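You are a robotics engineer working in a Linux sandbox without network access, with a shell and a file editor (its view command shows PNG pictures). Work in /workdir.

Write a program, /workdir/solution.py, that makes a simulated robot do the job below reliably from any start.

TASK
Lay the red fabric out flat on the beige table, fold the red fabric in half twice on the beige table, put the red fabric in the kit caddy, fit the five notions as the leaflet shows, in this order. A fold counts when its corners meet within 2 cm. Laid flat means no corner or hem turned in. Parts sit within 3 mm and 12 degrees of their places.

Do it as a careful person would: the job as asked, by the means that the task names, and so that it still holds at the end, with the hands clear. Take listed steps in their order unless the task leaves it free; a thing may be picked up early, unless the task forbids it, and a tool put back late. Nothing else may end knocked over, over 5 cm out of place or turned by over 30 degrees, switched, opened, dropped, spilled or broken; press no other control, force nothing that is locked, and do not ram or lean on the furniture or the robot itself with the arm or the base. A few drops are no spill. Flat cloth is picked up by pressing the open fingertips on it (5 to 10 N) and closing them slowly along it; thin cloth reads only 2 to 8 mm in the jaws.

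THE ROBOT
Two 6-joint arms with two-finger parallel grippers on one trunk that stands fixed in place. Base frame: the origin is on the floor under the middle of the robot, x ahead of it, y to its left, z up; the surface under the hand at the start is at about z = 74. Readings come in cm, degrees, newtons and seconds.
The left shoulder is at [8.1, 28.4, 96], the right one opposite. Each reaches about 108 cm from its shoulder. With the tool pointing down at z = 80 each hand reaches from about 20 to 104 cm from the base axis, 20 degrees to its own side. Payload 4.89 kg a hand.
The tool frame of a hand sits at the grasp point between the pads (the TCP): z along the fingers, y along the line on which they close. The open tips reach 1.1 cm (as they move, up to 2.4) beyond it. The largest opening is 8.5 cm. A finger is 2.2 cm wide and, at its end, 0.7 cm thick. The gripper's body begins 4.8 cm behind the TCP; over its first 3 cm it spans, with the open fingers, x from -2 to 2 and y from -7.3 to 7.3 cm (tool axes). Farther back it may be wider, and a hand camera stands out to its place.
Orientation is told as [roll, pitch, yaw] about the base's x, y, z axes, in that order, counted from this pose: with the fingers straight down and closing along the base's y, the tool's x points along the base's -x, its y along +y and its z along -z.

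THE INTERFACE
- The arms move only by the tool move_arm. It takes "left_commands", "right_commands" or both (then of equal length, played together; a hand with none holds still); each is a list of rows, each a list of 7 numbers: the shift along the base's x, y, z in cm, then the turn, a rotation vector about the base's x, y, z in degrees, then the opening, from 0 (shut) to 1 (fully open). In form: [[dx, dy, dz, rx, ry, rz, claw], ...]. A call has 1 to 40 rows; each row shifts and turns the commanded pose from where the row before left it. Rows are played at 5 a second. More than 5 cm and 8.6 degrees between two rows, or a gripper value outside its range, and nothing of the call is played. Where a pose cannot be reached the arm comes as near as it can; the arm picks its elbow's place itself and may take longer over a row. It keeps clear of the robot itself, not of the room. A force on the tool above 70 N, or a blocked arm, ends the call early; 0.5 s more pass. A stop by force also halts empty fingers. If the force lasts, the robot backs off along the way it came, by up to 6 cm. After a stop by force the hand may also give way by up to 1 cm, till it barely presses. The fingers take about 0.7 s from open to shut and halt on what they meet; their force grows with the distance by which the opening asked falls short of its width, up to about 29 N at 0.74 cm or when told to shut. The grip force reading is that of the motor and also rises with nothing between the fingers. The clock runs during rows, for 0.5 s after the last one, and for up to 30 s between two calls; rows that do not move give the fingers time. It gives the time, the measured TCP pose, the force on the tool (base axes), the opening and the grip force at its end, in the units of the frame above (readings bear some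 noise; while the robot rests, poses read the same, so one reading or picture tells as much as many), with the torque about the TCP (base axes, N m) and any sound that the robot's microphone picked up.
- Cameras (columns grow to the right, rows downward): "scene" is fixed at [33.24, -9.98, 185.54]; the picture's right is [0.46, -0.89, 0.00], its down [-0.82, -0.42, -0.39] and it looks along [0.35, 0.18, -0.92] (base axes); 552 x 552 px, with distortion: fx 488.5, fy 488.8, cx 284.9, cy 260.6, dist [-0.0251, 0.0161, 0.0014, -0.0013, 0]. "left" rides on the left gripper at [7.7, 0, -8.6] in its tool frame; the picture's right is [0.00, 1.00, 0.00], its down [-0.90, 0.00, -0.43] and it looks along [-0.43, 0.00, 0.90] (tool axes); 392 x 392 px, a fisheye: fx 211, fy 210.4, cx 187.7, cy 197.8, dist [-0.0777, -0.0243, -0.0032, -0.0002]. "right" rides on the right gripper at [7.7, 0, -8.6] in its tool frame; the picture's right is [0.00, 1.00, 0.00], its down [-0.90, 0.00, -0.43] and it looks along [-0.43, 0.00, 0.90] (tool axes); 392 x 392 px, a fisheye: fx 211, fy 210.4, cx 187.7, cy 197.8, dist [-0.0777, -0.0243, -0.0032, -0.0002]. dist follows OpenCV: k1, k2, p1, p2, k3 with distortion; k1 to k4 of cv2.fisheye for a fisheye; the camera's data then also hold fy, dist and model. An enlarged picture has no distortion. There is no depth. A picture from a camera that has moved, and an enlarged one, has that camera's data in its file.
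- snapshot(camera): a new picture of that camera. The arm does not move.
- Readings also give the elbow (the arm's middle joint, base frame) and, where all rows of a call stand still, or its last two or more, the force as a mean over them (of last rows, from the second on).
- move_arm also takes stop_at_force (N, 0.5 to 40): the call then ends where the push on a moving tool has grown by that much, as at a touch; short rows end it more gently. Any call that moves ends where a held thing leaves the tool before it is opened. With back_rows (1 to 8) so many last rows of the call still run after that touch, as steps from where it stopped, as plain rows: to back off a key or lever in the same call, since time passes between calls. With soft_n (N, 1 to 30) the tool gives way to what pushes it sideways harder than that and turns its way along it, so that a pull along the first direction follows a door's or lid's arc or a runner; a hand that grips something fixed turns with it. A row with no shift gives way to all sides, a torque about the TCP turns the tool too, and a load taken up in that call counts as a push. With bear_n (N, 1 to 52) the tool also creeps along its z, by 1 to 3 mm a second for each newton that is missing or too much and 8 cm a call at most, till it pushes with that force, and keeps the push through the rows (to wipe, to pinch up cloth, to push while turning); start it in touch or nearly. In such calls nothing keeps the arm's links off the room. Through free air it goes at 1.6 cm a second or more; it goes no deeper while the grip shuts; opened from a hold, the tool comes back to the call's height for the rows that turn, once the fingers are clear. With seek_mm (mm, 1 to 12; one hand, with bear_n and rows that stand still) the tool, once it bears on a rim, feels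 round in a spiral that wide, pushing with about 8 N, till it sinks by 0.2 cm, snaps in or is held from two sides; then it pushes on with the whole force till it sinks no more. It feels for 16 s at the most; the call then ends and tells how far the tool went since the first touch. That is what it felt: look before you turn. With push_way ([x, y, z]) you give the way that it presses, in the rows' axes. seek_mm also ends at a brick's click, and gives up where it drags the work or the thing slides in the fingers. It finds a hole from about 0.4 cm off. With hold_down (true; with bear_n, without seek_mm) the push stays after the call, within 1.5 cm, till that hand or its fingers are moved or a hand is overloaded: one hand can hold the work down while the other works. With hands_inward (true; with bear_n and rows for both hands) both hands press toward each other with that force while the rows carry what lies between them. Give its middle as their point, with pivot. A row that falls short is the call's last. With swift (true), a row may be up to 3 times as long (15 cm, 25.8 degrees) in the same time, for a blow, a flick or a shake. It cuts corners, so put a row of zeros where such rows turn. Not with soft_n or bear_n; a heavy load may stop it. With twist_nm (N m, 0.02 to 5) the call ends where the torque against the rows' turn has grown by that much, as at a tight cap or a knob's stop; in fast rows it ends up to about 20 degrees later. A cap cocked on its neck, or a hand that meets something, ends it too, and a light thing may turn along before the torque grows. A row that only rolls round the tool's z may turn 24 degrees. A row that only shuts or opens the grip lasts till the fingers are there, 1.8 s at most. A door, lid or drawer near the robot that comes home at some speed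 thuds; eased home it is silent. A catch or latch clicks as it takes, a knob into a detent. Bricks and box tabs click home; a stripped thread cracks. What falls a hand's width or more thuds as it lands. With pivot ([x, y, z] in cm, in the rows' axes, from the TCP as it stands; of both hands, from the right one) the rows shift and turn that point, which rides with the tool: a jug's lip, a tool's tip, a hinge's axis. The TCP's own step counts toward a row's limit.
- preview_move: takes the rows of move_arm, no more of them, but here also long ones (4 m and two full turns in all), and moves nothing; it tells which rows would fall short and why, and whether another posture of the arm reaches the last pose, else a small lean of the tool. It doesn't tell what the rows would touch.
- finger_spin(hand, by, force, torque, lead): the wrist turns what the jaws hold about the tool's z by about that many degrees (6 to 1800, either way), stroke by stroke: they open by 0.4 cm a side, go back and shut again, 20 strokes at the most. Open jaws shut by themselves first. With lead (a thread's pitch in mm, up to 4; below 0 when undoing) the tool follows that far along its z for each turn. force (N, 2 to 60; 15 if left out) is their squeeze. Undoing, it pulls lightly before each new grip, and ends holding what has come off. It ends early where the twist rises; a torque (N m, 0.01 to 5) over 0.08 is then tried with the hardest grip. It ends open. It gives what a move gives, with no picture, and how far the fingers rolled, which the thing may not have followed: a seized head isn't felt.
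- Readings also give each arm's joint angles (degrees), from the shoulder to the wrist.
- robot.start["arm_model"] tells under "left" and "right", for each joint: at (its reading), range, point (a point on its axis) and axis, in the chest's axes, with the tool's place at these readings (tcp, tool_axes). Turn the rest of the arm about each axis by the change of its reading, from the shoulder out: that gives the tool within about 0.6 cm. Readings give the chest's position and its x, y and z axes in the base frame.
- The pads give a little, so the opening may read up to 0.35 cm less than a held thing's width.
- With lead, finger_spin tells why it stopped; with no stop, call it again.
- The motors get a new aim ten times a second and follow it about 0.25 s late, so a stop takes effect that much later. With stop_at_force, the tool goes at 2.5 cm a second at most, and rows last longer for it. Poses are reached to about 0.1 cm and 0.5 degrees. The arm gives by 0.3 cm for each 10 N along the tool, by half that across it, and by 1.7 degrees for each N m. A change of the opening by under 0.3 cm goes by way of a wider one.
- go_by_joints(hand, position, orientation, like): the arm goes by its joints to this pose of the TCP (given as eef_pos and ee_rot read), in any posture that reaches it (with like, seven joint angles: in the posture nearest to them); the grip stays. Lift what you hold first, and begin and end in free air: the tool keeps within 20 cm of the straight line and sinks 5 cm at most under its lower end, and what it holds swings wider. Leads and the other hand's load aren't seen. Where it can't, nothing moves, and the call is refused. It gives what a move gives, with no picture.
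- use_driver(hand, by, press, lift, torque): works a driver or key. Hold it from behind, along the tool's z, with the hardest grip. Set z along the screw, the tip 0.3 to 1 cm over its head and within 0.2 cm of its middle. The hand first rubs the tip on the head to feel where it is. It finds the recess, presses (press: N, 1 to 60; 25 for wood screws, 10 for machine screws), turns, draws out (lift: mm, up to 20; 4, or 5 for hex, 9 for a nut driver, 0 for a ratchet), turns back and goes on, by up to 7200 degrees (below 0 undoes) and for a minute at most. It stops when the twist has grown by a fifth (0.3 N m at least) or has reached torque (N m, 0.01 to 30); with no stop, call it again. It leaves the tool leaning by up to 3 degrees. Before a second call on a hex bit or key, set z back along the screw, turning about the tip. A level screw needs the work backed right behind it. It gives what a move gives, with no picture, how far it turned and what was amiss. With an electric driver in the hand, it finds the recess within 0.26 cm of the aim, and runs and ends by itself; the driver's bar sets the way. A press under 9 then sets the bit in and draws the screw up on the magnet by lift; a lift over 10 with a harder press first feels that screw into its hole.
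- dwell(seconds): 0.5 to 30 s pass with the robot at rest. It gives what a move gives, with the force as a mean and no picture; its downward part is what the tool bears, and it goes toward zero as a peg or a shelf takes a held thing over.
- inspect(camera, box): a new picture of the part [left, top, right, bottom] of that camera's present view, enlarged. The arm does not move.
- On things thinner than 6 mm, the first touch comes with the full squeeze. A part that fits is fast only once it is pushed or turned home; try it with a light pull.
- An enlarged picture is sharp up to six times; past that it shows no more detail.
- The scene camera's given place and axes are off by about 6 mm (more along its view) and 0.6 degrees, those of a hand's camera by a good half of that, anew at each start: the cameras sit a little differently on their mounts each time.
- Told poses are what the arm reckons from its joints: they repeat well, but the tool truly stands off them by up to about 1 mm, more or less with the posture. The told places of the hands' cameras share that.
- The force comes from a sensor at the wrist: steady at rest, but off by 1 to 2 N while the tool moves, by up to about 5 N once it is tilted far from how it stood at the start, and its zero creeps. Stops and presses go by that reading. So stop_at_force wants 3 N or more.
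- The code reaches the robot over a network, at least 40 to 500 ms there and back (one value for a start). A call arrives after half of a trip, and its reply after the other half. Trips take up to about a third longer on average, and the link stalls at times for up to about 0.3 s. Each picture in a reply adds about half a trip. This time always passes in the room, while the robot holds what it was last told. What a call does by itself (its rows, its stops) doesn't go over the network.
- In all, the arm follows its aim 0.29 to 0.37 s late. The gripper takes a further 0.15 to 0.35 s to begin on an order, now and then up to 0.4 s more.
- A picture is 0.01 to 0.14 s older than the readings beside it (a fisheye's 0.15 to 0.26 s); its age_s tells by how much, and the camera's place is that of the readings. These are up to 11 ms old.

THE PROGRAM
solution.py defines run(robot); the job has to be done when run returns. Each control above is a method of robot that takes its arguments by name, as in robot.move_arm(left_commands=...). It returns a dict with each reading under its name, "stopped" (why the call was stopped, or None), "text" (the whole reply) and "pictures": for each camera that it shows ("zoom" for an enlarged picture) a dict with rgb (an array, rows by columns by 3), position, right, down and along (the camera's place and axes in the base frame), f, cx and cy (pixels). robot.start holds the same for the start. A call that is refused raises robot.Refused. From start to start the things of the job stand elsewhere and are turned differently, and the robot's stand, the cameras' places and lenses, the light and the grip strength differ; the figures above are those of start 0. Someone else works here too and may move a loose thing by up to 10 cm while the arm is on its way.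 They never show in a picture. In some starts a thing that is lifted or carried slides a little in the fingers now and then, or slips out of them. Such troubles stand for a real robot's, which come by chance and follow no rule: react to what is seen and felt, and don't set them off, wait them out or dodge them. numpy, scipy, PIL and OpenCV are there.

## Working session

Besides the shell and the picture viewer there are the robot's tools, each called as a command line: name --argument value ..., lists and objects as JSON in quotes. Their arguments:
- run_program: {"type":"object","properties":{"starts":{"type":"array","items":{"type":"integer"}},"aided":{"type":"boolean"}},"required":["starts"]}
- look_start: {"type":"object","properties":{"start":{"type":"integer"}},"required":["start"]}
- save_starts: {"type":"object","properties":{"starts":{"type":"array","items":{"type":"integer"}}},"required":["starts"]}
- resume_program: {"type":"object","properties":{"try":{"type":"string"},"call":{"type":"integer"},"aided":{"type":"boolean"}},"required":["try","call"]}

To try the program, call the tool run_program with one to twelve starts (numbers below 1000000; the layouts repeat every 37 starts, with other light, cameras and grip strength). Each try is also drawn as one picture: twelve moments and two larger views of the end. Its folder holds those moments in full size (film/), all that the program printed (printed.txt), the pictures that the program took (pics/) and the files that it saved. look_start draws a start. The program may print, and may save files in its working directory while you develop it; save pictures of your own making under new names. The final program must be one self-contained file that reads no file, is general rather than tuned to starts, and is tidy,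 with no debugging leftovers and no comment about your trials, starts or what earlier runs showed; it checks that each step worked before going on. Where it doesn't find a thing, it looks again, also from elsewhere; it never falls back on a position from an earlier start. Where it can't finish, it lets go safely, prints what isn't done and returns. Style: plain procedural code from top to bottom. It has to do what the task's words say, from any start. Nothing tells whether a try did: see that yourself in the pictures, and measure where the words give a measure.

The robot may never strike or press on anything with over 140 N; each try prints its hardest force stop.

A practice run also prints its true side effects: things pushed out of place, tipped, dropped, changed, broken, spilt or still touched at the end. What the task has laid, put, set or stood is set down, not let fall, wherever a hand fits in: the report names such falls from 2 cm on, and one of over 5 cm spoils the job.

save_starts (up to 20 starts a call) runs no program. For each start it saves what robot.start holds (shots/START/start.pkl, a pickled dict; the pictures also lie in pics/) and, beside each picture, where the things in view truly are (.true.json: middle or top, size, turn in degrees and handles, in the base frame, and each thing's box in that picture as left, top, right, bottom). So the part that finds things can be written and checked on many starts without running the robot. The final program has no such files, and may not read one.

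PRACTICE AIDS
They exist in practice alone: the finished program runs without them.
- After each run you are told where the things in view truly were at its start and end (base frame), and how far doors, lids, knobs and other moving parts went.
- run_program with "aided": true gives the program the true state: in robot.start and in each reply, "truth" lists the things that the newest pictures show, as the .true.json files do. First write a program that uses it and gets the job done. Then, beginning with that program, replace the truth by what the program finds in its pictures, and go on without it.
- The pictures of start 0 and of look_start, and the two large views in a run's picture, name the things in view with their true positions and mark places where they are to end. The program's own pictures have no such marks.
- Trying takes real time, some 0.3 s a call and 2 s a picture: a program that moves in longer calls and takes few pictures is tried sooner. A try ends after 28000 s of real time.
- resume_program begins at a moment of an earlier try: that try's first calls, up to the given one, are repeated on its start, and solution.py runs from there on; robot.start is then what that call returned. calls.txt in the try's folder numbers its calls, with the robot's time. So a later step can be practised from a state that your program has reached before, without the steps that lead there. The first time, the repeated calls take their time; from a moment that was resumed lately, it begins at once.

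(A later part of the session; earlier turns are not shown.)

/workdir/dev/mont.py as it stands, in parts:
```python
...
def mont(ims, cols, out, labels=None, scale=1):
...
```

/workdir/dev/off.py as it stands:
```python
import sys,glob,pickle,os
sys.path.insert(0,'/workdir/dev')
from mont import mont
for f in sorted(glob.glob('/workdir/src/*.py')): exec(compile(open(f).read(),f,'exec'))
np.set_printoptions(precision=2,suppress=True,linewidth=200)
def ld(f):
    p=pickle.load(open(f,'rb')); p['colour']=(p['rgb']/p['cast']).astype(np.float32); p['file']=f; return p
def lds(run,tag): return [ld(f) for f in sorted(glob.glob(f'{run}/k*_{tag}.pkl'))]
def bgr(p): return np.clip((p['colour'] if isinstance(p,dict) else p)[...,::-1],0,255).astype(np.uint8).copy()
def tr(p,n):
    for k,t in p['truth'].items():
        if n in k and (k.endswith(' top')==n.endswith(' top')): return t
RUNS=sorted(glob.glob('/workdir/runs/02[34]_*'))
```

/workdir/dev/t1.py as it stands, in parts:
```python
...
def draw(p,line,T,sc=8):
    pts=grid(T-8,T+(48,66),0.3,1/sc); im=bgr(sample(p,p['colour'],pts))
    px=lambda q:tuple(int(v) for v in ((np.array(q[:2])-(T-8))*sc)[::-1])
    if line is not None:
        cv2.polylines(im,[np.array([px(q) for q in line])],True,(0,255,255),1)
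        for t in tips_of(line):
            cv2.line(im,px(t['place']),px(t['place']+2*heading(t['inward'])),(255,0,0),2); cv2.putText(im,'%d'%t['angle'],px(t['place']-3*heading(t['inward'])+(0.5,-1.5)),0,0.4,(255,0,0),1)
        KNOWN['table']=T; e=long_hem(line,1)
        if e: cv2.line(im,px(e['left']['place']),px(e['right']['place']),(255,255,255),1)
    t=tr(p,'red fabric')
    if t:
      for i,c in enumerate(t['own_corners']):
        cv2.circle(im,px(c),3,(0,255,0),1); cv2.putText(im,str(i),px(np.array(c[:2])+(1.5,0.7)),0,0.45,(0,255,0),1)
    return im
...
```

run_program --starts '[0,1,2,3,4,5,6,8,9,13,16,17]' --aided true

```text
start 0: the program ran to its end; ended at 1209 s after 494 calls; force stops 0; side effects: none; picture: runs/036_start0/film.png
truly, at the start (base frame, cm): red fabric middle [61.5, -8.0, 76.2], its own corners [[68.5, -11.7, 77.2], [63.1, 2.4, 74.7], [61.7, -11.8, 78.9], [61.6, -22.7, 74.1]], 20% lying open; beige table top [86.5, 32.0, 74.0], turned 90.0 degrees; kit caddy top [75.3, 35.0, 75.1], turned -90.0 degrees; fabric glue pen middle [48.6, 20.8, 77.9], turned -83.0 degrees; round tape measure middle [50.8, 40.8, 75.4], turned -90.0 degrees; brass thimble middle [60.9, 12.0, 75.1], turned 162.0 degrees; pincushion middle [59.4, 59.6, 76.0], turned 153.0 degrees; chalk liner middle [64.2, 8.1, 77.0], turned -170.0 degrees; kit caddy middle [71.2, 35.0, 76.0], turned -90.0 degrees; black class mat middle [66.0, 35.0, 74.1], turned -90.0 degrees
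truly, at the end (base frame, cm): red fabric middle [74.6, 34.9, 75.4], its own corners [[67.4, 24.0, 76.0], [68.1, 23.8, 75.1], [67.7, 23.7, 75.2], [67.3, 23.9, 75.3]], 27% lying open; beige table top [86.5, 32.0, 74.0], turned 90.0 degrees; kit caddy top [75.3, 35.0, 75.1], turned -90.0 degrees; fabric glue pen middle [48.6, 20.8, 77.9], turned -83.0 degrees; round tape measure middle [50.8, 40.8, 75.4], turned -90.0 degrees; brass thimble middle [52.6, 31.0, 75.4], turned 156.0 degrees; pincushion middle [59.4, 59.6, 76.0], turned 153.0 degrees; chalk liner middle [52.6, 25.0, 77.3], turned -170.0 degrees; kit caddy middle [71.2, 35.0, 76.0], turned -90.0 degrees; black class mat middle [66.0, 35.0, 74.1], turned -90.0 degrees; leaflet middle [103.9, 15.9, 87.3], turned -83.0 degrees

start 1: the program ran to its end; ended at 979 s after 540 calls; force stops 0; side effects: none; picture: runs/036_start1/film.png
truly, at the start (base frame, cm): red fabric middle [60.2, -6.3, 76.2], its own corners [[67.5, -11.2, 74.6], [58.5, 4.8, 74.6], [62.2, -9.7, 78.7], [61.6, -21.8, 74.1]], 20% lying open; beige table top [81.5, 32.0, 74.0], turned 90.0 degrees; kit caddy top [70.3, 35.0, 75.1], turned -90.0 degrees; fabric glue pen middle [53.1, 55.3, 77.6], turned -159.0 degrees; round tape measure middle [45.8, 40.8, 75.4], turned -90.0 degrees; brass thimble middle [47.3, 64.6, 75.1], turned 3.0 degrees; pincushion middle [43.0, 26.6, 76.3], turned -43.0 degrees; chalk liner middle [48.3, 33.8, 77.3], turned 168.0 degrees; kit caddy middle [66.2, 35.0, 76.0], turned -90.0 degrees; black class mat middle [61.0, 35.0, 74.1], turned -90.0 degrees
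truly, at the end (base frame, cm): red fabric middle [69.6, 35.1, 75.4], its own corners [[62.5, 24.1, 75.5], [63.4, 24.1, 75.1], [62.7, 24.5, 75.2], [62.4, 23.8, 75.4]], 27% lying open; beige table top [81.5, 32.0, 74.0], turned 90.0 degrees; kit caddy top [70.4, 35.0, 75.1], turned -90.0 degrees; fabric glue pen middle [55.7, 31.9, 78.7], turned -158.0 degrees; round tape measure middle [55.8, 37.6, 76.2], turned -90.0 degrees; brass thimble middle [55.8, 23.9, 77.3], turned 127.0 degrees; pincushion middle [55.8, 44.8, 77.1], turned -35.0 degrees; chalk liner middle [55.7, 27.9, 78.1], turned 168.0 degrees; kit caddy middle [66.2, 35.0, 76.0], turned -90.0 degrees; black class mat middle [61.0, 35.0, 74.1], turned -90.0 degrees; leaflet middle [97.0, 12.2, 87.3], turned -81.0 degrees
EXC

start 2: the program ran to its end; ended at 1018 s after 582 calls; force stops 0; side effects: none; picture: runs/036_start2/film.png
truly, at the start (base frame, cm): red fabric middle [75.7, -6.9, 76.1], its own corners [[82.0, -12.6, 74.3], [79.8, 4.2, 74.6], [79.8, -9.5, 78.6], [69.5, -20.9, 74.1]], 20% lying open; beige table top [96.5, 27.0, 74.0], turned 90.0 degrees; kit caddy top [85.3, 30.0, 75.1], turned -90.0 degrees; fabric glue pen middle [63.1, 55.5, 77.6], turned 55.0 degrees; round tape measure middle [81.3, 8.4, 75.1], turned 39.0 degrees; brass thimble middle [69.3, 54.0, 75.1], turned 105.0 degrees; pincushion middle [60.6, 19.7, 76.3], turned -168.0 degrees; chalk liner middle [65.2, 6.6, 77.0], turned -60.0 degrees; black class mat middle [76.0, 30.0, 74.1], turned -90.0 degrees; kit caddy middle [81.2, 30.0, 76.0], turned -90.0 degrees
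truly, at the end (base frame, cm): red fabric middle [84.7, 30.3, 75.4], its own corners [[77.6, 19.1, 75.6], [77.7, 19.4, 75.5], [77.9, 19.4, 75.1], [77.9, 19.7, 76.0]], 26% lying open; beige table top [96.5, 27.0, 74.0], turned 90.0 degrees; kit caddy top [85.5, 30.0, 75.1], turned -90.0 degrees; fabric glue pen middle [70.8, 27.1, 78.7], turned 55.0 degrees; round tape measure middle [70.8, 32.8, 76.2], turned 39.0 degrees; brass thimble middle [70.8, 19.0, 77.3], turned 106.0 degrees; pincushion middle [70.9, 39.9, 77.1], turned -168.0 degrees; chalk liner middle [70.8, 22.9, 78.1], turned -61.0 degrees; kit caddy middle [81.3, 30.0, 76.0], turned -90.0 degrees; black class mat middle [76.0, 30.0, 74.1], turned -90.0 degrees; leaflet middle [109.9, 8.0, 87.3], turned -91.0 degrees
EXC

start 3: the program ran to its end; ended at 1007 s after 619 calls; force stops 0; side effects: none; picture: runs/036_start3/film.png
truly, at the start (base frame, cm): red fabric middle [64.8, -15.5, 76.2], its own corners [[72.5, -21.1, 74.3], [65.8, -5.2, 74.6], [66.6, -17.5, 78.7], [63.0, -31.8, 74.1]], 21% lying open; beige table top [86.5, 22.0, 74.0], turned 90.0 degrees; kit caddy top [75.3, 25.0, 75.1], turned -90.0 degrees; fabric glue pen middle [50.3, 44.6, 75.0], turned -166.0 degrees; round tape measure middle [50.8, 30.8, 75.4], turned -90.0 degrees; brass thimble middle [52.3, 47.8, 75.1], turned 164.0 degrees; pincushion middle [50.8, 17.9, 76.3], turned -90.0 degrees; chalk liner middle [52.9, 0.9, 77.0], turned 167.0 degrees; black class mat middle [66.0, 25.0, 74.1], turned -90.0 degrees; kit caddy middle [71.2, 25.0, 76.0], turned -90.0 degrees
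truly, at the end (base frame, cm): red fabric middle [73.9, 24.7, 75.4], its own corners [[66.9, 13.7, 75.5], [67.3, 13.6, 75.1], [67.0, 13.6, 75.2], [67.0, 13.5, 75.5]], 27% lying open; beige table top [86.5, 22.0, 74.0], turned 90.0 degrees; kit caddy top [75.1, 24.7, 75.1], turned -90.0 degrees; fabric glue pen middle [60.3, 21.9, 78.7], turned 56.0 degrees; round tape measure middle [60.4, 27.6, 76.2], turned -90.0 degrees; brass thimble middle [60.3, 13.8, 77.3], turned -141.0 degrees; pincushion middle [60.5, 34.8, 77.1], turned -80.0 degrees; chalk liner middle [60.3, 17.7, 78.1], turned 167.0 degrees; kit caddy middle [70.9, 24.8, 76.0], turned -90.0 degrees; black class mat middle [66.0, 25.0, 74.1], turned -90.0 degrees
EXC

start 4: the program ran to its end; ended at 1589 s after 846 calls; force stops 0; side effects: none; picture: runs/036_start4/film.png
truly, at the start (base frame, cm): red fabric middle [63.1, -21.0, 76.4], its own corners [[69.5, -25.7, 76.4], [61.4, -12.1, 75.1], [65.5, -22.9, 78.6], [64.2, -36.8, 74.1]], 19% lying open; beige table top [91.5, 22.0, 74.0], turned 90.0 degrees; kit caddy top [80.3, 25.0, 75.1], turned -90.0 degrees; fabric glue pen middle [75.8, 43.3, 77.6], turned 174.0 degrees; round tape measure middle [53.4, 39.2, 75.4], turned 87.0 degrees; brass thimble middle [65.5, 1.5, 75.1], turned 153.0 degrees; pincushion middle [51.5, 15.3, 76.3], turned 175.0 degrees; chalk liner middle [53.1, 22.5, 77.3], turned -179.0 degrees; kit caddy middle [76.2, 25.0, 76.0], turned -90.0 degrees; black class mat middle [71.0, 25.0, 74.1], turned -90.0 degrees
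truly, at the end (base frame, cm): red fabric middle [79.9, 25.0, 75.4], its own corners [[73.0, 14.3, 76.8], [72.8, 14.4, 75.1], [72.6, 14.1, 75.2], [72.6, 14.0, 75.6]], 26% lying open; beige table top [91.5, 22.0, 74.0], turned 90.0 degrees; kit caddy top [80.4, 25.0, 75.1], turned -90.0 degrees; fabric glue pen middle [65.7, 21.9, 78.7], turned 173.0 degrees; round tape measure middle [65.7, 27.7, 76.2], turned 87.0 degrees; brass thimble middle [57.5, 15.0, 75.4], turned 157.0 degrees; pincushion middle [65.7, 34.8, 77.1], turned 175.0 degrees; chalk liner middle [65.7, 17.9, 78.1], turned -179.0 degrees; black class mat middle [71.0, 25.0, 74.1], turned -90.0 degrees; kit caddy middle [76.3, 25.0, 76.0], turned -90.0 degrees
EXC

start 5: the program ran to its end; ended at 813 s after 488 calls; force stops 0; side effects: none; picture: runs/036_start5/film.png
truly, at the start (base frame, cm): red fabric middle [72.8, 0.6, 76.4], its own corners [[78.7, -5.5, 74.7], [77.2, 11.6, 74.3], [72.8, -5.3, 79.0], [64.8, -12.8, 74.1]], 20% lying open; beige table top [96.5, 37.0, 74.0], turned 90.0 degrees; kit caddy top [85.3, 40.0, 75.1], turned -90.0 degrees; fabric glue pen middle [58.1, 21.1, 75.0], turned -176.0 degrees; round tape measure middle [58.9, 53.8, 75.4], turned -94.0 degrees; brass thimble middle [74.1, 58.0, 75.1], turned 150.0 degrees; pincushion middle [66.5, 9.0, 76.0], turned 58.0 degrees; chalk liner middle [60.4, 38.7, 77.3], turned -69.0 degrees; black class mat middle [76.0, 40.0, 74.1], turned -90.0 degrees; kit caddy middle [81.2, 40.0, 76.0], turned -90.0 degrees
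truly, at the end (base frame, cm): red fabric middle [84.2, 40.4, 75.4], its own corners [[77.6, 29.3, 75.5], [77.6, 29.2, 75.1], [77.2, 29.0, 75.2], [77.3, 29.4, 75.4]], 26% lying open; beige table top [96.5, 37.0, 74.0], turned 90.0 degrees; kit caddy top [85.4, 40.0, 75.1], turned -90.0 degrees; fabric glue pen middle [70.7, 37.0, 78.7], turned -172.0 degrees; round tape measure middle [70.7, 42.8, 76.2], turned -94.0 degrees; brass thimble middle [70.7, 29.0, 77.3], turned 158.0 degrees; pincushion middle [70.7, 49.7, 77.1], turned 36.0 degrees; chalk liner middle [70.6, 33.0, 78.1], turned -69.0 degrees; black class mat middle [76.0, 40.0, 74.1], turned -90.0 degrees; kit caddy middle [81.2, 40.0, 76.0], turned -90.0 degrees

start 6: the program ran to its end; ended at 1267 s after 557 calls; force stops 0; side effects: none; picture: runs/036_start6/film.png
truly, at the start (base frame, cm): red fabric middle [68.0, -15.0, 75.9], its own corners [[73.8, -20.8, 75.3], [74.1, -4.6, 74.1], [66.1, -21.0, 78.4], [62.0, -28.2, 74.1]], 19% lying open; beige table top [86.5, 22.0, 74.0], turned 90.0 degrees; kit caddy top [75.3, 25.0, 75.1], turned -90.0 degrees; fabric glue pen middle [45.4, 23.9, 77.9], turned 149.0 degrees; round tape measure middle [59.9, 3.3, 75.1], turned 33.0 degrees; brass thimble middle [54.1, 32.2, 75.4], turned 134.0 degrees; pincushion middle [49.2, 17.5, 76.3], turned 29.0 degrees; chalk liner middle [47.7, 33.4, 77.3], turned -117.0 degrees; kit caddy middle [71.2, 25.0, 76.0], turned -90.0 degrees; black class mat middle [66.0, 25.0, 74.1], turned -90.0 degrees
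truly, at the end (base frame, cm): red fabric middle [74.5, 25.4, 75.5], its own corners [[67.5, 15.1, 77.1], [70.7, 15.8, 75.1], [67.7, 14.4, 75.7], [67.5, 14.5, 76.3]], 25% lying open; beige table top [86.5, 22.0, 74.0], turned 90.0 degrees; kit caddy top [75.3, 25.0, 75.1], turned -90.0 degrees; fabric glue pen middle [45.4, 23.9, 77.9], turned 149.0 degrees; round tape measure middle [61.4, 45.0, 75.1], turned 34.0 degrees; brass thimble middle [54.1, 32.2, 75.4], turned 134.0 degrees; pincushion middle [49.2, 17.5, 76.3], turned 29.0 degrees; chalk liner middle [47.7, 33.4, 77.3], turned -117.0 degrees; kit caddy middle [71.2, 25.0, 76.0], turned -90.0 degrees; black class mat middle [66.0, 25.0, 74.1], turned -90.0 degrees; leaflet middle [100.9, 3.6, 87.3], turned -83.0 degrees

start 8: the program ran to its end; ended at 801 s after 482 calls; force stops 0; side effects: none; picture: runs/036_start8/film.png
truly, at the start (base frame, cm): red fabric middle [64.7, -17.1, 76.2], its own corners [[71.7, -20.7, 76.1], [62.6, -6.5, 75.9], [66.2, -20.0, 78.2], [62.7, -33.9, 74.1]], 20% lying open; beige table top [86.5, 27.0, 74.0], turned 90.0 degrees; kit caddy top [75.3, 30.0, 75.1], turned -90.0 degrees; fabric glue pen middle [57.6, 51.7, 77.6], turned 114.0 degrees; round tape measure middle [50.8, 35.8, 75.4], turned -90.0 degrees; brass thimble middle [52.3, 49.6, 75.1], turned 129.0 degrees; pincushion middle [48.6, 20.6, 76.3], turned -22.0 degrees; chalk liner middle [45.7, 44.4, 77.3], turned 100.0 degrees; black class mat middle [66.0, 30.0, 74.1], turned -90.0 degrees; kit caddy middle [71.2, 30.0, 76.0], turned -90.0 degrees
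truly, at the end (base frame, cm): red fabric middle [74.5, 29.9, 75.4], its own corners [[67.1, 18.9, 75.8], [68.0, 19.0, 75.1], [67.9, 18.9, 75.2], [68.1, 18.4, 76.0]], 26% lying open; beige table top [86.5, 27.0, 74.0], turned 90.0 degrees; kit caddy top [75.4, 30.0, 75.1], turned -90.0 degrees; fabric glue pen middle [60.7, 27.0, 78.7], turned 114.0 degrees; round tape measure middle [60.8, 32.8, 76.2], turned -91.0 degrees; brass thimble middle [60.7, 19.1, 77.3], turned 129.0 degrees; pincushion middle [60.7, 39.9, 77.1], turned -22.0 degrees; chalk liner middle [60.8, 23.0, 78.1], turned 100.0 degrees; kit caddy middle [71.2, 30.0, 76.0], turned -90.0 degrees; black class mat middle [66.0, 30.0, 74.1], turned -90.0 degrees; leaflet middle [101.1, 11.4, 87.3], turned -90.0 degrees
EXC

start 9: the program ran to its end; ended at 1531 s after 950 calls; force stops 0; side effects: none; picture: runs/036_start9/film.png
truly, at the start (base frame, cm): red fabric middle [53.2, -10.6, 76.4], its own corners [[60.4, -14.6, 75.0], [51.5, -0.4, 75.9], [52.6, -14.9, 79.1], [56.3, -26.1, 74.5]], 19% lying open; beige table top [81.5, 27.0, 74.0], turned 90.0 degrees; kit caddy top [70.3, 30.0, 75.1], turned -90.0 degrees; fabric glue pen middle [51.5, 3.9, 77.6], turned 109.0 degrees; round tape measure middle [41.2, 40.6, 75.4], turned -107.0 degrees; brass thimble middle [49.1, 28.9, 75.4], turned -84.0 degrees; pincushion middle [43.1, 22.3, 76.3], turned -18.0 degrees; chalk liner middle [60.8, 8.2, 77.0], turned 90.0 degrees; kit caddy middle [66.2, 30.0, 76.0], turned -90.0 degrees; black class mat middle [61.0, 30.0, 74.1], turned -90.0 degrees
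truly, at the end (base frame, cm): red fabric middle [69.6, 29.8, 75.4], its own corners [[62.8, 19.2, 76.0], [63.7, 18.1, 75.1], [62.9, 18.2, 75.6], [62.7, 19.0, 75.6]], 26% lying open; beige table top [81.5, 27.0, 74.0], turned 90.0 degrees; kit caddy top [70.4, 30.0, 75.1], turned -90.0 degrees; fabric glue pen middle [55.8, 27.1, 78.7], turned 108.0 degrees; round tape measure middle [55.8, 32.7, 76.2], turned -105.0 degrees; brass thimble middle [47.4, 20.1, 75.4], turned 14.0 degrees; pincushion middle [55.8, 39.7, 77.1], turned -18.0 degrees; chalk liner middle [55.8, 22.9, 78.1], turned 90.0 degrees; black class mat middle [61.0, 30.0, 74.1], turned -90.0 degrees; kit caddy middle [66.3, 30.0, 76.0], turned -90.0 degrees
EXC
EXC

start 13: the program ran to its end; ended at 871 s after 475 calls; force stops 0; side effects: none; picture: runs/036_start13/film.png
truly, at the start (base frame, cm): red fabric middle [56.7, -12.3, 76.4], its own corners [[63.1, -17.4, 76.3], [56.0, -0.3, 74.8], [60.0, -13.4, 79.8], [53.1, -27.8, 74.1]], 19% lying open; beige table top [81.5, 27.0, 74.0], turned 90.0 degrees; kit caddy top [70.3, 30.0, 75.1], turned -90.0 degrees; fabric glue pen middle [40.5, 33.5, 77.9], turned -2.0 degrees; round tape measure middle [45.1, 13.5, 75.3], turned 48.0 degrees; brass thimble middle [48.2, 30.8, 75.4], turned 158.0 degrees; pincushion middle [47.2, 37.1, 76.3], turned 103.0 degrees; chalk liner middle [58.3, 53.5, 77.0], turned -129.0 degrees; black class mat middle [61.0, 30.0, 74.1], turned -90.0 degrees; kit caddy middle [66.2, 30.0, 76.0], turned -90.0 degrees
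truly, at the end (base frame, cm): red fabric middle [69.4, 30.2, 75.4], its own corners [[62.8, 19.5, 76.0], [62.4, 19.0, 75.1], [62.5, 19.0, 75.4], [62.5, 19.4, 75.5]], 26% lying open; beige table top [81.5, 27.0, 74.0], turned 90.0 degrees; kit caddy top [70.4, 30.0, 75.1], turned -90.0 degrees; fabric glue pen middle [55.7, 27.0, 78.7], turned -3.0 degrees; round tape measure middle [55.7, 32.7, 76.2], turned 48.0 degrees; brass thimble middle [55.7, 19.1, 77.3], turned -143.0 degrees; pincushion middle [55.7, 39.9, 77.1], turned 148.0 degrees; chalk liner middle [55.7, 22.9, 78.1], turned -128.0 degrees; kit caddy middle [66.3, 30.0, 76.0], turned -90.0 degrees; black class mat middle [61.0, 30.0, 74.1], turned -90.0 degrees
EXC

start 16: the program ran to its end; ended at 996 s after 515 calls; force stops 0; side effects: none; picture: runs/036_start16/film.png
truly, at the start (base frame, cm): red fabric middle [83.6, -15.5, 76.2], its own corners [[88.9, -21.0, 76.0], [85.4, -6.0, 74.6], [80.5, -19.4, 79.1], [75.9, -30.0, 74.1]], 20% lying open; beige table top [101.5, 22.0, 74.0], turned 90.0 degrees; kit caddy top [90.3, 25.0, 75.1], turned -90.0 degrees; fabric glue pen middle [68.6, 48.8, 77.6], turned 111.0 degrees; round tape measure middle [65.0, 9.2, 75.3], turned -61.0 degrees; brass thimble middle [65.1, 40.6, 75.3], turned 125.0 degrees; pincushion middle [65.8, 17.9, 76.3], turned -90.0 degrees; chalk liner middle [78.6, -1.6, 77.0], turned -139.0 degrees; black class mat middle [81.0, 25.0, 74.1], turned -90.0 degrees; kit caddy middle [86.2, 25.0, 76.0], turned -90.0 degrees
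truly, at the end (base frame, cm): red fabric middle [89.7, 24.9, 75.4], its own corners [[83.2, 13.9, 76.8], [83.3, 13.6, 75.1], [82.9, 13.6, 75.2], [84.0, 14.7, 76.1]], 26% lying open; beige table top [101.5, 22.0, 74.0], turned 90.0 degrees; kit caddy top [90.3, 24.9, 75.1], turned -90.0 degrees; fabric glue pen middle [75.6, 21.9, 78.7], turned 111.0 degrees; round tape measure middle [75.6, 27.6, 76.2], turned -58.0 degrees; brass thimble middle [75.6, 14.0, 77.3], turned 113.0 degrees; pincushion middle [75.6, 34.8, 77.1], turned -90.0 degrees; chalk liner middle [75.6, 17.9, 78.1], turned -139.0 degrees; kit caddy middle [86.2, 24.9, 76.0], turned -90.0 degrees; black class mat middle [81.0, 25.0, 74.1], turned -90.0 degrees; leaflet middle [113.9, 7.1, 87.3], turned -92.0 degrees
EXC

start 17: the program ran to its end; ended at 1135 s after 608 calls; force stops 0; side effects: none; picture: runs/036_start17/film.png
truly, at the start (base frame, cm): red fabric middle [78.4, -24.2, 76.4], its own corners [[87.4, -27.1, 75.1], [73.5, -16.4, 75.6], [82.8, -26.3, 77.5], [82.9, -38.8, 74.1]], 18% lying open; beige table top [96.5, 22.0, 74.0], turned 90.0 degrees; kit caddy top [85.3, 25.0, 75.1], turned -90.0 degrees; fabric glue pen middle [57.5, 11.3, 77.9], turned 66.0 degrees; round tape measure middle [57.6, 31.3, 75.4], turned -57.0 degrees; brass thimble middle [59.0, 53.5, 75.1], turned 107.0 degrees; pincushion middle [69.3, -4.4, 76.0], turned 141.0 degrees; chalk liner middle [61.6, 18.0, 77.3], turned -96.0 degrees; black class mat middle [76.0, 25.0, 74.1], turned -90.0 degrees; kit caddy middle [81.2, 25.0, 76.0], turned -90.0 degrees
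truly, at the end (base frame, cm): red fabric middle [84.8, 24.8, 75.5], its own corners [[77.5, 14.2, 76.4], [79.3, 13.4, 75.1], [77.7, 13.7, 75.1], [78.6, 15.0, 75.9]], 26% lying open; beige table top [96.5, 22.0, 74.0], turned 90.0 degrees; kit caddy top [85.4, 25.0, 75.1], turned -90.0 degrees; fabric glue pen middle [70.6, 21.9, 78.7], turned 66.0 degrees; round tape measure middle [70.6, 27.7, 76.2], turned -57.0 degrees; brass thimble middle [70.6, 14.0, 77.3], turned 113.0 degrees; pincushion middle [70.7, 34.7, 77.1], turned 144.0 degrees; chalk liner middle [70.6, 17.8, 78.1], turned -96.0 degrees; kit caddy middle [81.2, 25.0, 76.0], turned -90.0 degrees; black class mat middle [76.0, 25.0, 74.1], turned -90.0 degrees; leaflet middle [111.0, 5.4, 87.3], turned -94.0 degrees
EXC
```

```bash
cd /workdir; python3 dev/s.py 036
```

```text
== 036_start0 aside:chalk aside:thimble ready#99 r- r+ l- l+ H43 l+ H43 l+ H43 l+ H44 l+ H0 l+ r+ H45 r+ H42 H43 l+ H49 l+ H41 H41 FLAT #386 t941 [30:29.7 21:29.5 1.0 74.7]
   scoop#412+ size#431 True 46.85, 15.4 [30:1.1 21:0.3 0.51 75.3]
   scoop#444+ size#461 True 23.5, 15.73 [30:0.7 21:0.2 32:0.3 01:0.9 31:0.5 02:0.7 0.26 75.4]
   scoop#484+ size#492 True 23.39, 15.9 [30:0.7 21:0.4 32:0.5 01:1.2 31:0.8 02:0.9 0.27 76.5]
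   tray#492 True [30:0.7 21:0.4 32:0.5 01:1.2 31:0.8 02:0.9 0.27 76.5]
   real 2345.06 sim 1208.9
== 036_start1 ready#66 r+ l+ H49 l+ H38 H39 FLAT #173 t330 [30:29.6 21:29.5 1.0 74.5]
   scoop#199+ size#218 True 47.25, 15.41 [30:0.4 21:0.6 0.52 75.3]
   scoop#231+ size#248 True 23.6, 15.84 [30:0.5 21:0.5 32:0.8 01:0.5 31:0.6 02:0.4 0.26 75.6]
   scoop#275+ size#283 True 23.47, 15.85 [30:0.3 21:0.9 32:0.8 01:1.0 31:1.1 02:0.5 0.27 76.7]
   tray#283 True [30:0.3 21:0.9 32:0.8 01:1.0 31:1.1 02:0.5 0.27 76.7]
   tape+1.09 @[0.08,-0.07,-0.03] pincushion+1.13 @[0.12,0.01,-0.06] chalk+1.11 @[-0.09,0.06,0.36] glue+1.05 @[-0.22,0.09,0.39] thimble FAILED4.92 ?thi aside:thimble thimble+2.19 ?thi ?thi ?thi ?thi ?thi ?thi 
  !! RuntimeError: the thimble wasn't found @fit_notion,sits_in_seat,find_notion
   real 1380.35 sim 978.8
== 036_start13 aside:tape ready#81 r+ l+ H49 l+ H42 H41 FLAT #173 t331 [30:29.8 21:29.7 1.0 74.4]
   scoop#200+ size#219 True 46.77, 15.24 [30:0.6 21:0.2 0.51 75.4]
   scoop#232+ size#249 True 23.33, 15.5 [30:0.7 21:0.2 32:0.3 01:1.0 31:0.3 02:0.9 0.25 75.6]
   scoop#272+ size#280 True 23.18, 15.69 [30:0.5 21:0.3 32:0.4 01:1.1 31:0.6 02:0.8 0.26 76.6]
   tray#280 True [30:0.5 21:0.3 32:0.4 01:1.1 31:0.6 02:0.8 0.26 76.6]
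   tape+1.14 @[-0.04,-0.02,-0.08] pincushion+1.15 @[-0.07,0.01,-0.06] chalk+1.1 @[-0.17,0.0,0.33] glue+0.96 @[-0.18,-0.17,0.32] thimble+2.19 ?thi ?thi ?thi ?thi ?thi ?thi 
  !! RuntimeError: the thimble wasn't found @fit_notion,sits_in_seat,find_notion
   real 1356.21 sim 870.8
== 036_start16 aside:chalk aside:tape ready#98 r+ l- l- l+ H49 l+ H42 H42 FLAT #210 t427 [30:29.9 21:29.7 1.0 74.4]
   scoop#230+ size#249 True 46.6, 15.34 [30:1.8 21:0.2 0.51 75.0]
   scoop#262+ size#279 True 23.46, 15.57 [30:1.7 21:0.1 32:1.9 01:0.6 31:1.8 02:0.7 0.25 75.6]
   scoop#303+ size#312 True 23.41, 15.82 [30:1.3 21:0.4 32:1.8 01:1.7 31:1.6 02:1.7 0.26 76.8]
   tray#312 True [30:1.3 21:0.4 32:1.8 01:1.7 31:1.6 02:1.7 0.26 76.8]
   tape+1.11 @[-0.05,-0.03,-0.02] pincushion+1.1 @[-0.06,0.03,-0.08] chalk+1.13 @[-0.15,0.02,0.34] glue+1.17 @[-0.12,0.07,0.51] thimble+2.14 ?thi ?thi ?thi ?thi ?thi ?thi 
  !! RuntimeError: the thimble wasn't found @fit_notion,sits_in_seat,find_notion
   real 1477.21 sim 996.0
== 036_start17 aside:pincushion ready#83 r+ l- l- l+ H45 l+ H35 H35 r+ H49 r+ H42 H43 FLAT #230 t476 [30:29.6 21:28.3 0.99 76.0]
   scoop#247+ size#266 True 47.19, 15.6 [30:1.6 21:2.0 0.51 75.5]
   scoop#279+ size#296 True 23.38, 15.84 [30:1.6 21:1.6 32:1.8 01:1.2 31:1.2 02:0.9 0.25 76.0]
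   scoop#320+ size#328 True 23.52, 15.67 [30:1.4 21:1.6 32:1.8 01:2.4 31:1.9 02:1.4 0.26 76.8]
   tray#328 True [30:1.4 21:1.6 32:1.8 01:2.4 31:1.9 02:1.4 0.26 76.8]
   tape+1.1 @[-0.04,-0.03,-0.04] pincushion FAILED3.34 ?pin aside:pincushion pincushion+1.17 @[-0.0,-0.06,-0.04] chalk+1.07 @[-0.16,-0.03,0.31] glue+1.05 @[-0.11,-0.14,0.35] thimble+2.17 @[-0.07,-0.05,0.98] ?thi ?thi ?thi ?thi ?thi ?thi 
  !! RuntimeError: the thimble wasn't found @fit_notion,take_notion,find_notion
   real 1766.46 sim 1134.7
== 036_start2 aside:chalk aside:tape ready#97 r+ l- l+ H49 l+ H35 H34 r+ H43 r+ H42 H43 l+ H49 l+ H42 H41 FLAT #283 t541 [30:29.7 21:29.5 1.0 75.1]
   scoop#300+ size#319 True 46.69, 15.57 [30:0.8 21:0.9 0.51 75.4]
   scoop#332+ size#349 True 23.56, 15.6 [30:0.8 21:0.2 32:0.9 01:0.6 31:0.8 02:0.7 0.26 75.7]
   scoop#372+ size#380 True 23.45, 15.71 [30:0.8 21:0.4 32:1.0 01:0.3 31:0.6 02:0.6 0.26 76.6]
   tray#380 True [30:0.8 21:0.4 32:1.0 01:0.3 31:0.6 02:0.6 0.26 76.6]
   tape+1.14 @[0.01,0.05,-0.09] pincushion+1.11 @[0.02,0.07,-0.07] chalk+1.11 @[-0.12,-0.01,0.32] glue+1.07 @[-0.02,-0.06,0.3] thimble+2.23 ?thi ?thi ?thi ?thi ?thi ?thi 
  !! RuntimeError: the thimble wasn't found @fit_notion,sits_in_seat,find_notion
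   real 1767.87 sim 1017.7
== 036_start3 aside:chalk ready#81 r+ l- l+ H49 l+ H42 H42 FLAT #181 t326 [30:29.8 21:29.8 1.0 74.5]
   scoop#213+ size#232 True 46.47, 15.22 [30:0.3 21:0.3 0.52 74.9]
   scoop#245+ size#262 True 23.38, 15.7 [30:0.3 21:0.2 32:0.5 01:0.5 31:0.5 02:0.4 0.26 75.6]
   scoop#285+ size#293 True 23.51, 15.75 [30:0.3 21:0.3 32:0.4 01:0.6 31:0.6 02:0.4 0.26 76.6]
   tray#293 True [30:0.3 21:0.3 32:0.4 01:0.6 31:0.6 02:0.4 0.26 76.6]
   tape+1.11 @[-0.04,0.03,-0.06] pincushion+1.61 @[-0.02,0.1,-0.01] chalk+1.04 @[-0.17,0.05,0.3] ?thi aside:thimble nd_up:glue glue+1.44 @[-0.1,-0.1,0.27] thimble+2.2 @[-0.06,-0.07,0.98] @[-0.04,-0.08,0.94] aside:thimble thimble+2.22 @[-0.08,-0.11,0.98] ?thi ?thi ?thi ?thi ?thi ?thi 
  !! RuntimeError: the thimble wasn't found @fit_notion,take_notion,find_notion
   real 1482.07 sim 1007.0
== 036_start4 ?thi aside:thimble ready#98 r+ r+ l+ H49 l+ H37 H36 r+ H49 r+ H42 H42 l+ r+ H43 FLAT #291 t611 [30:29.7 21:28.0 1.0 75.7]
   scoop#312+ size#331 True 47.17, 15.8 [30:1.0 21:0.2 0.51 75.7]
   scoop#344+ size#361 True 23.93, 15.88 [30:1.3 21:0.4 32:0.6 01:1.9 31:0.9 02:1.7 0.26 75.8]
   scoop#384+ size#392 True 23.56, 15.8 [30:1.4 21:0.4 32:0.4 01:1.8 31:0.7 02:1.8 0.26 76.9]
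   tray#392 True [30:1.4 21:0.4 32:0.4 01:1.8 31:0.7 02:1.8 0.26 76.9]
   tape+1.06 @[-0.05,0.03,-0.04] pincushion+1.01 @[-0.02,0.0,-0.07] chalk+1.15 @[-0.1,-0.0,0.28] glue+1.11 @[-0.18,0.07,0.31] thimble+2.2 @[-0.05,-0.0,0.99] @[-0.05,0.01,1.0] aside:thimble thimble+2.19 @[-0.06,-0.06,1.0] @[-0.08,-0.08,1.0] aside:thimble thimble+2.15 @[-0.03,-0.1,1.05] @[-0.0,-0.1,0.99] aside:thimble thimble+2.17 @[-0.02,-0.02,1.0] @[-0.01,-0.01,0.98] aside:thimble thimble+2.19 @[0.04,-0.1,0.97] @[0.01,-0.09,1.02] aside:thimble 
  !! RuntimeError: the thimble wouldn't go into its seat @fit_notion
   real 2045.61 sim 1588.8
== 036_start5 aside:pincushion nd_up:glue aside:glue ready#118 r+ l+ H45 l+ H42 H41 FLAT #211 t351 [30:29.7 21:28.9 1.0 75.4]
   scoop#227+ size#246 True 46.49, 15.12 [30:0.9 21:0.2 0.51 75.5]
   scoop#259+ size#276 True 23.3, 15.76 [30:0.4 21:0.1 32:0.2 01:0.6 31:0.2 02:0.6 0.25 75.6]
   scoop#299+ size#307 True 23.39, 15.9 [30:0.3 21:0.5 32:0.5 01:0.4 31:0.5 02:0.6 0.26 76.6]
   tray#307 True [30:0.3 21:0.5 32:0.5 01:0.4 31:0.5 02:0.6 0.26 76.6]
   tape+1.11 @[-0.01,0.1,-0.03] pincushion+1.1 @[0.03,-0.06,-0.04] chalk+1.01 @[-0.14,0.1,0.31] glue+1.08 @[-0.17,0.17,0.28] thimble+2.19 @[0.01,0.01,0.9] real 1299.87 sim 813.3
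== 036_start6 aside:tape ready#83 r+ l+ H49 l+ H49 l+ H37 H37 r+ H49 r- r+ H41 r+ H46 r+ H49 r+ H42 H41 r- l+ r+ H43 r+ H42 H43 l- l+ H49 l+ H42 H41 FLAT #435 t1002 [30:29.6 21:29.7 1.0 74.6]
   scoop#471+ size#490 True 46.9, 15.42 [30:0.5 21:0.5 0.51 75.2]
   scoop#503+ size#520 True 23.38, 15.63 [30:0.9 21:0.4 32:0.3 01:1.1 31:0.4 02:0.9 0.26 76.0]
   scoop#547+ size#555 True 23.34, 15.68 [30:1.0 21:3.4 32:0.6 01:3.8 31:3.7 02:1.6 0.25 77.1]
   tray#555 True [30:1.0 21:3.4 32:0.6 01:3.8 31:3.7 02:1.6 0.25 77.1]
   real 2585.3 sim 1267.0
== 036_start8 ready#66 r+ l+ H49 l+ H42 H41 FLAT #167 t290 [30:29.9 21:29.7 1.0 74.5]
   scoop#199+ size#218 True 47.25, 15.86 [30:1.1 21:0.5 0.51 75.3]
   scoop#231+ size#248 True 23.78, 16.1 [30:0.8 21:0.2 32:1.1 01:0.7 31:0.9 02:0.8 0.26 76.0]
   scoop#275+ size#283 True 23.57, 15.9 [30:1.1 21:0.1 32:1.0 01:1.1 31:1.0 02:1.0 0.26 76.9]
   tray#283 True [30:1.1 21:0.1 32:1.0 01:1.1 31:1.0 02:1.0 0.26 76.9]
   tape+1.11 @[0.09,0.02,-0.05] pincushion+1.12 @[-0.02,0.05,-0.04] chalk+0.9 @[-0.0,0.13,0.19] glue+1.15 @[0.0,0.1,0.36] thimble+2.18 ?thi ?thi ?thi ?thi ?thi ?thi 
  !! RuntimeError: the thimble wasn't found @fit_notion,sits_in_seat,find_notion
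   real 1251.98 sim 801.3
== 036_start9 aside:glue aside:chalk ready#99 r+ l+ H49 l+ H41 H41 r+ H49 r+ H42 H42 r+ l+ H43 FLAT #286 t564 [30:29.6 21:29.4 1.0 74.6]
   scoop#319+ size#338 True 47.64, 15.85 [30:0.9 21:1.0 0.51 75.4]
   scoop#351+ size#368 True 24.02, 16.01 [30:0.8 21:0.8 32:0.5 01:1.5 31:1.1 02:1.0 0.26 76.3]
   scoop#395+ size#403 True 23.44, 15.92 [30:0.4 21:1.0 32:0.8 01:1.7 31:1.4 02:1.1 0.26 76.8]
   tray#403 True [30:0.4 21:1.0 32:0.8 01:1.7 31:1.4 02:1.1 0.26 76.8]
   tape+1.09 @[0.06,0.01,-0.08] pincushion+1.1 @[0.06,-0.06,-0.08] chalk+1.15 @[-0.06,0.08,0.38] glue+1.08 ?glu ?glu ?glu ?glu ?glu ?glu 
  !! RuntimeError: the glue pen wasn't found @fit_notion,sits_in_seat,find_notion
   thimble+2.21 @[-0.07,0.07,1.06] @[-0.05,0.08,1.0] aside:thimble thimble+2.15 @[0.03,0.01,1.08] @[0.04,0.03,1.04] aside:thimble thimble+2.14 @[0.05,-0.11,1.03] @[0.05,-0.12,1.04] aside:thimble thimble+2.16 @[0.03,-0.06,1.05] @[0.04,-0.07,1.03] aside:thimble thimble+2.05 @[0.06,-0.03,1.05] @[0.07,-0.02,1.02] aside:thimble 
  !! RuntimeError: the thimble wouldn't go into its seat @fit_notion
   real 2064.82 sim 1530.5
```

```bash
cd /workdir && cat > dev/fab.py <<'E'
from t1 import *
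# usage: fab.py cols scale run:from:to ...
cols,sc=int(sys.argv[1]),float(sys.argv[2])
ims=[];lab=[]
for a in sys.argv[3:]:
    r,lo,hi=a.split(':'); r='runs/'+r
    for p in sorted(lds(r,'fab'),key=lambda p:p['call']):
        if int(lo)<=p['call']<=int(hi):
            T=np.array(p['known']['table']); ims.append(draw(p,p['line'],T,sc)[:int(48*sc)]); lab.append(r.split('start')[-1]+' #%d'%p['call'])
mont(ims,cols,'v/a.png',lab)
E
python3 dev/fab.py 6 4 036_start0:100:330 036_start6:84:370; grep -h '^> pinch' runs/036_start{0,6}/log.txt | sed "s/'place': //; s/'inward'//; s/'angle'//; s/> pinch//" | cut -c1-100
```

```text
 #107 t189 right {[61.5, -22.52], : 76.39, : 99.46} -> False 
 #115 t210 right {[70.39, -22.63], : 158.31, : 99.73} -> True 
 #128 t246 left {[52.13, -11.08], : -52.96, : 87.19} 1.6 -> False 
 #136 t263 left {[51.66, -11.26], : -46.72, : 82.22} 2.1 -> True 
 #161 t331 left {[53.47, -9.54], : -45.56, : 95.39} 1.6 -> True 
 #186 t399 left {[52.02, -9.37], : -40.25, : 87.44} 1.6 -> True 
 #211 t466 left {[53.23, -9.47], : -46.27, : 78.47} 1.6 -> True 
 #236 t534 left {[52.97, -9.73], : -32.18, : 83.21} 1.6 -> True 
 #254 t590 left {[50.99, -9.51], : -35.85, : 84.71} -> True 
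 #267 t627 right {[68.18, -12.73], : 124.97, : 43.46} 1.6 -> True 
 #283 t670 right {[48.04, -28.59], : 33.07, : 91.16} 1.6 -> True 
 #314 t755 left {[55.98, -2.49], : -85.59, : 97.66} 1.6 -> True 
 #329 t796 left {[50.3, -0.48], : -13.96, : 93.07} 1.6 -> True 
 #91 t141 right {[65.55, -28.74], : 115.04, : 96.92} -> True 
 #104 t175 left {[61.9, -13.13], : -110.58, : 90.13} 1.6 -> True 
 #128 t238 left {[60.12, -14.16], : -101.32, : 87.04} 1.6 -> True 
 #143 t277 left {[52.55, -14.74], : -9.44, : 90.18} 1.6 -> True 
 #167 t337 right {[66.24, -30.81], : 105.46, : 86.31} 1.6 -> True 
 #182 t376 right {[49.37, -33.82], : 17.61, : 90.78} 1.6 -> False 
 #190 t391 right {[48.64, -33.07], : 15.82, : 85.55} 2.1 -> True 
 #210 t443 right {[61.04, -29.9], : 66.44, : 107.96} 1.6 -> True 
 #235 t506 right {[63.41, -30.56], : 89.42, : 93.14} 1.6 -> True 
 #250 t545 right {[51.24, -33.02], : 7.53, : 92.06} 1.6 -> True 
 #282 t627 right {[67.72, -54.22], : 86.82, : 125.22} -> False 
 #291 t648 left {[55.31, -15.15], : -48.0, : 113.77} -> True 
 #304 t682 right {[65.1, -24.62], : 139.85, : 106.14} 1.6 -> True 
 #320 t724 right {[61.38, -46.37], : 67.77, : 91.8} 1.6 -> True 
 #351 t803 left {[58.14, -10.56], : -90.33, : 84.43} 1.6 -> False 
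 #359 t821 left {[59.19, -10.77], : -97.41, : 76.44} 2.1 -> True 
 #374 t859 left {[49.67, -10.33], : -13.92, : 91.03} 1.6 -> True 
```

View /workdir/v/a.png

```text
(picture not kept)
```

```bash
cd /workdir; python3 dev/fab.py 7 3.4 036_start4:100:291 036_start9:130:286 036_start17:95:230 036_start5:135:211
```

```text
(no output)
```

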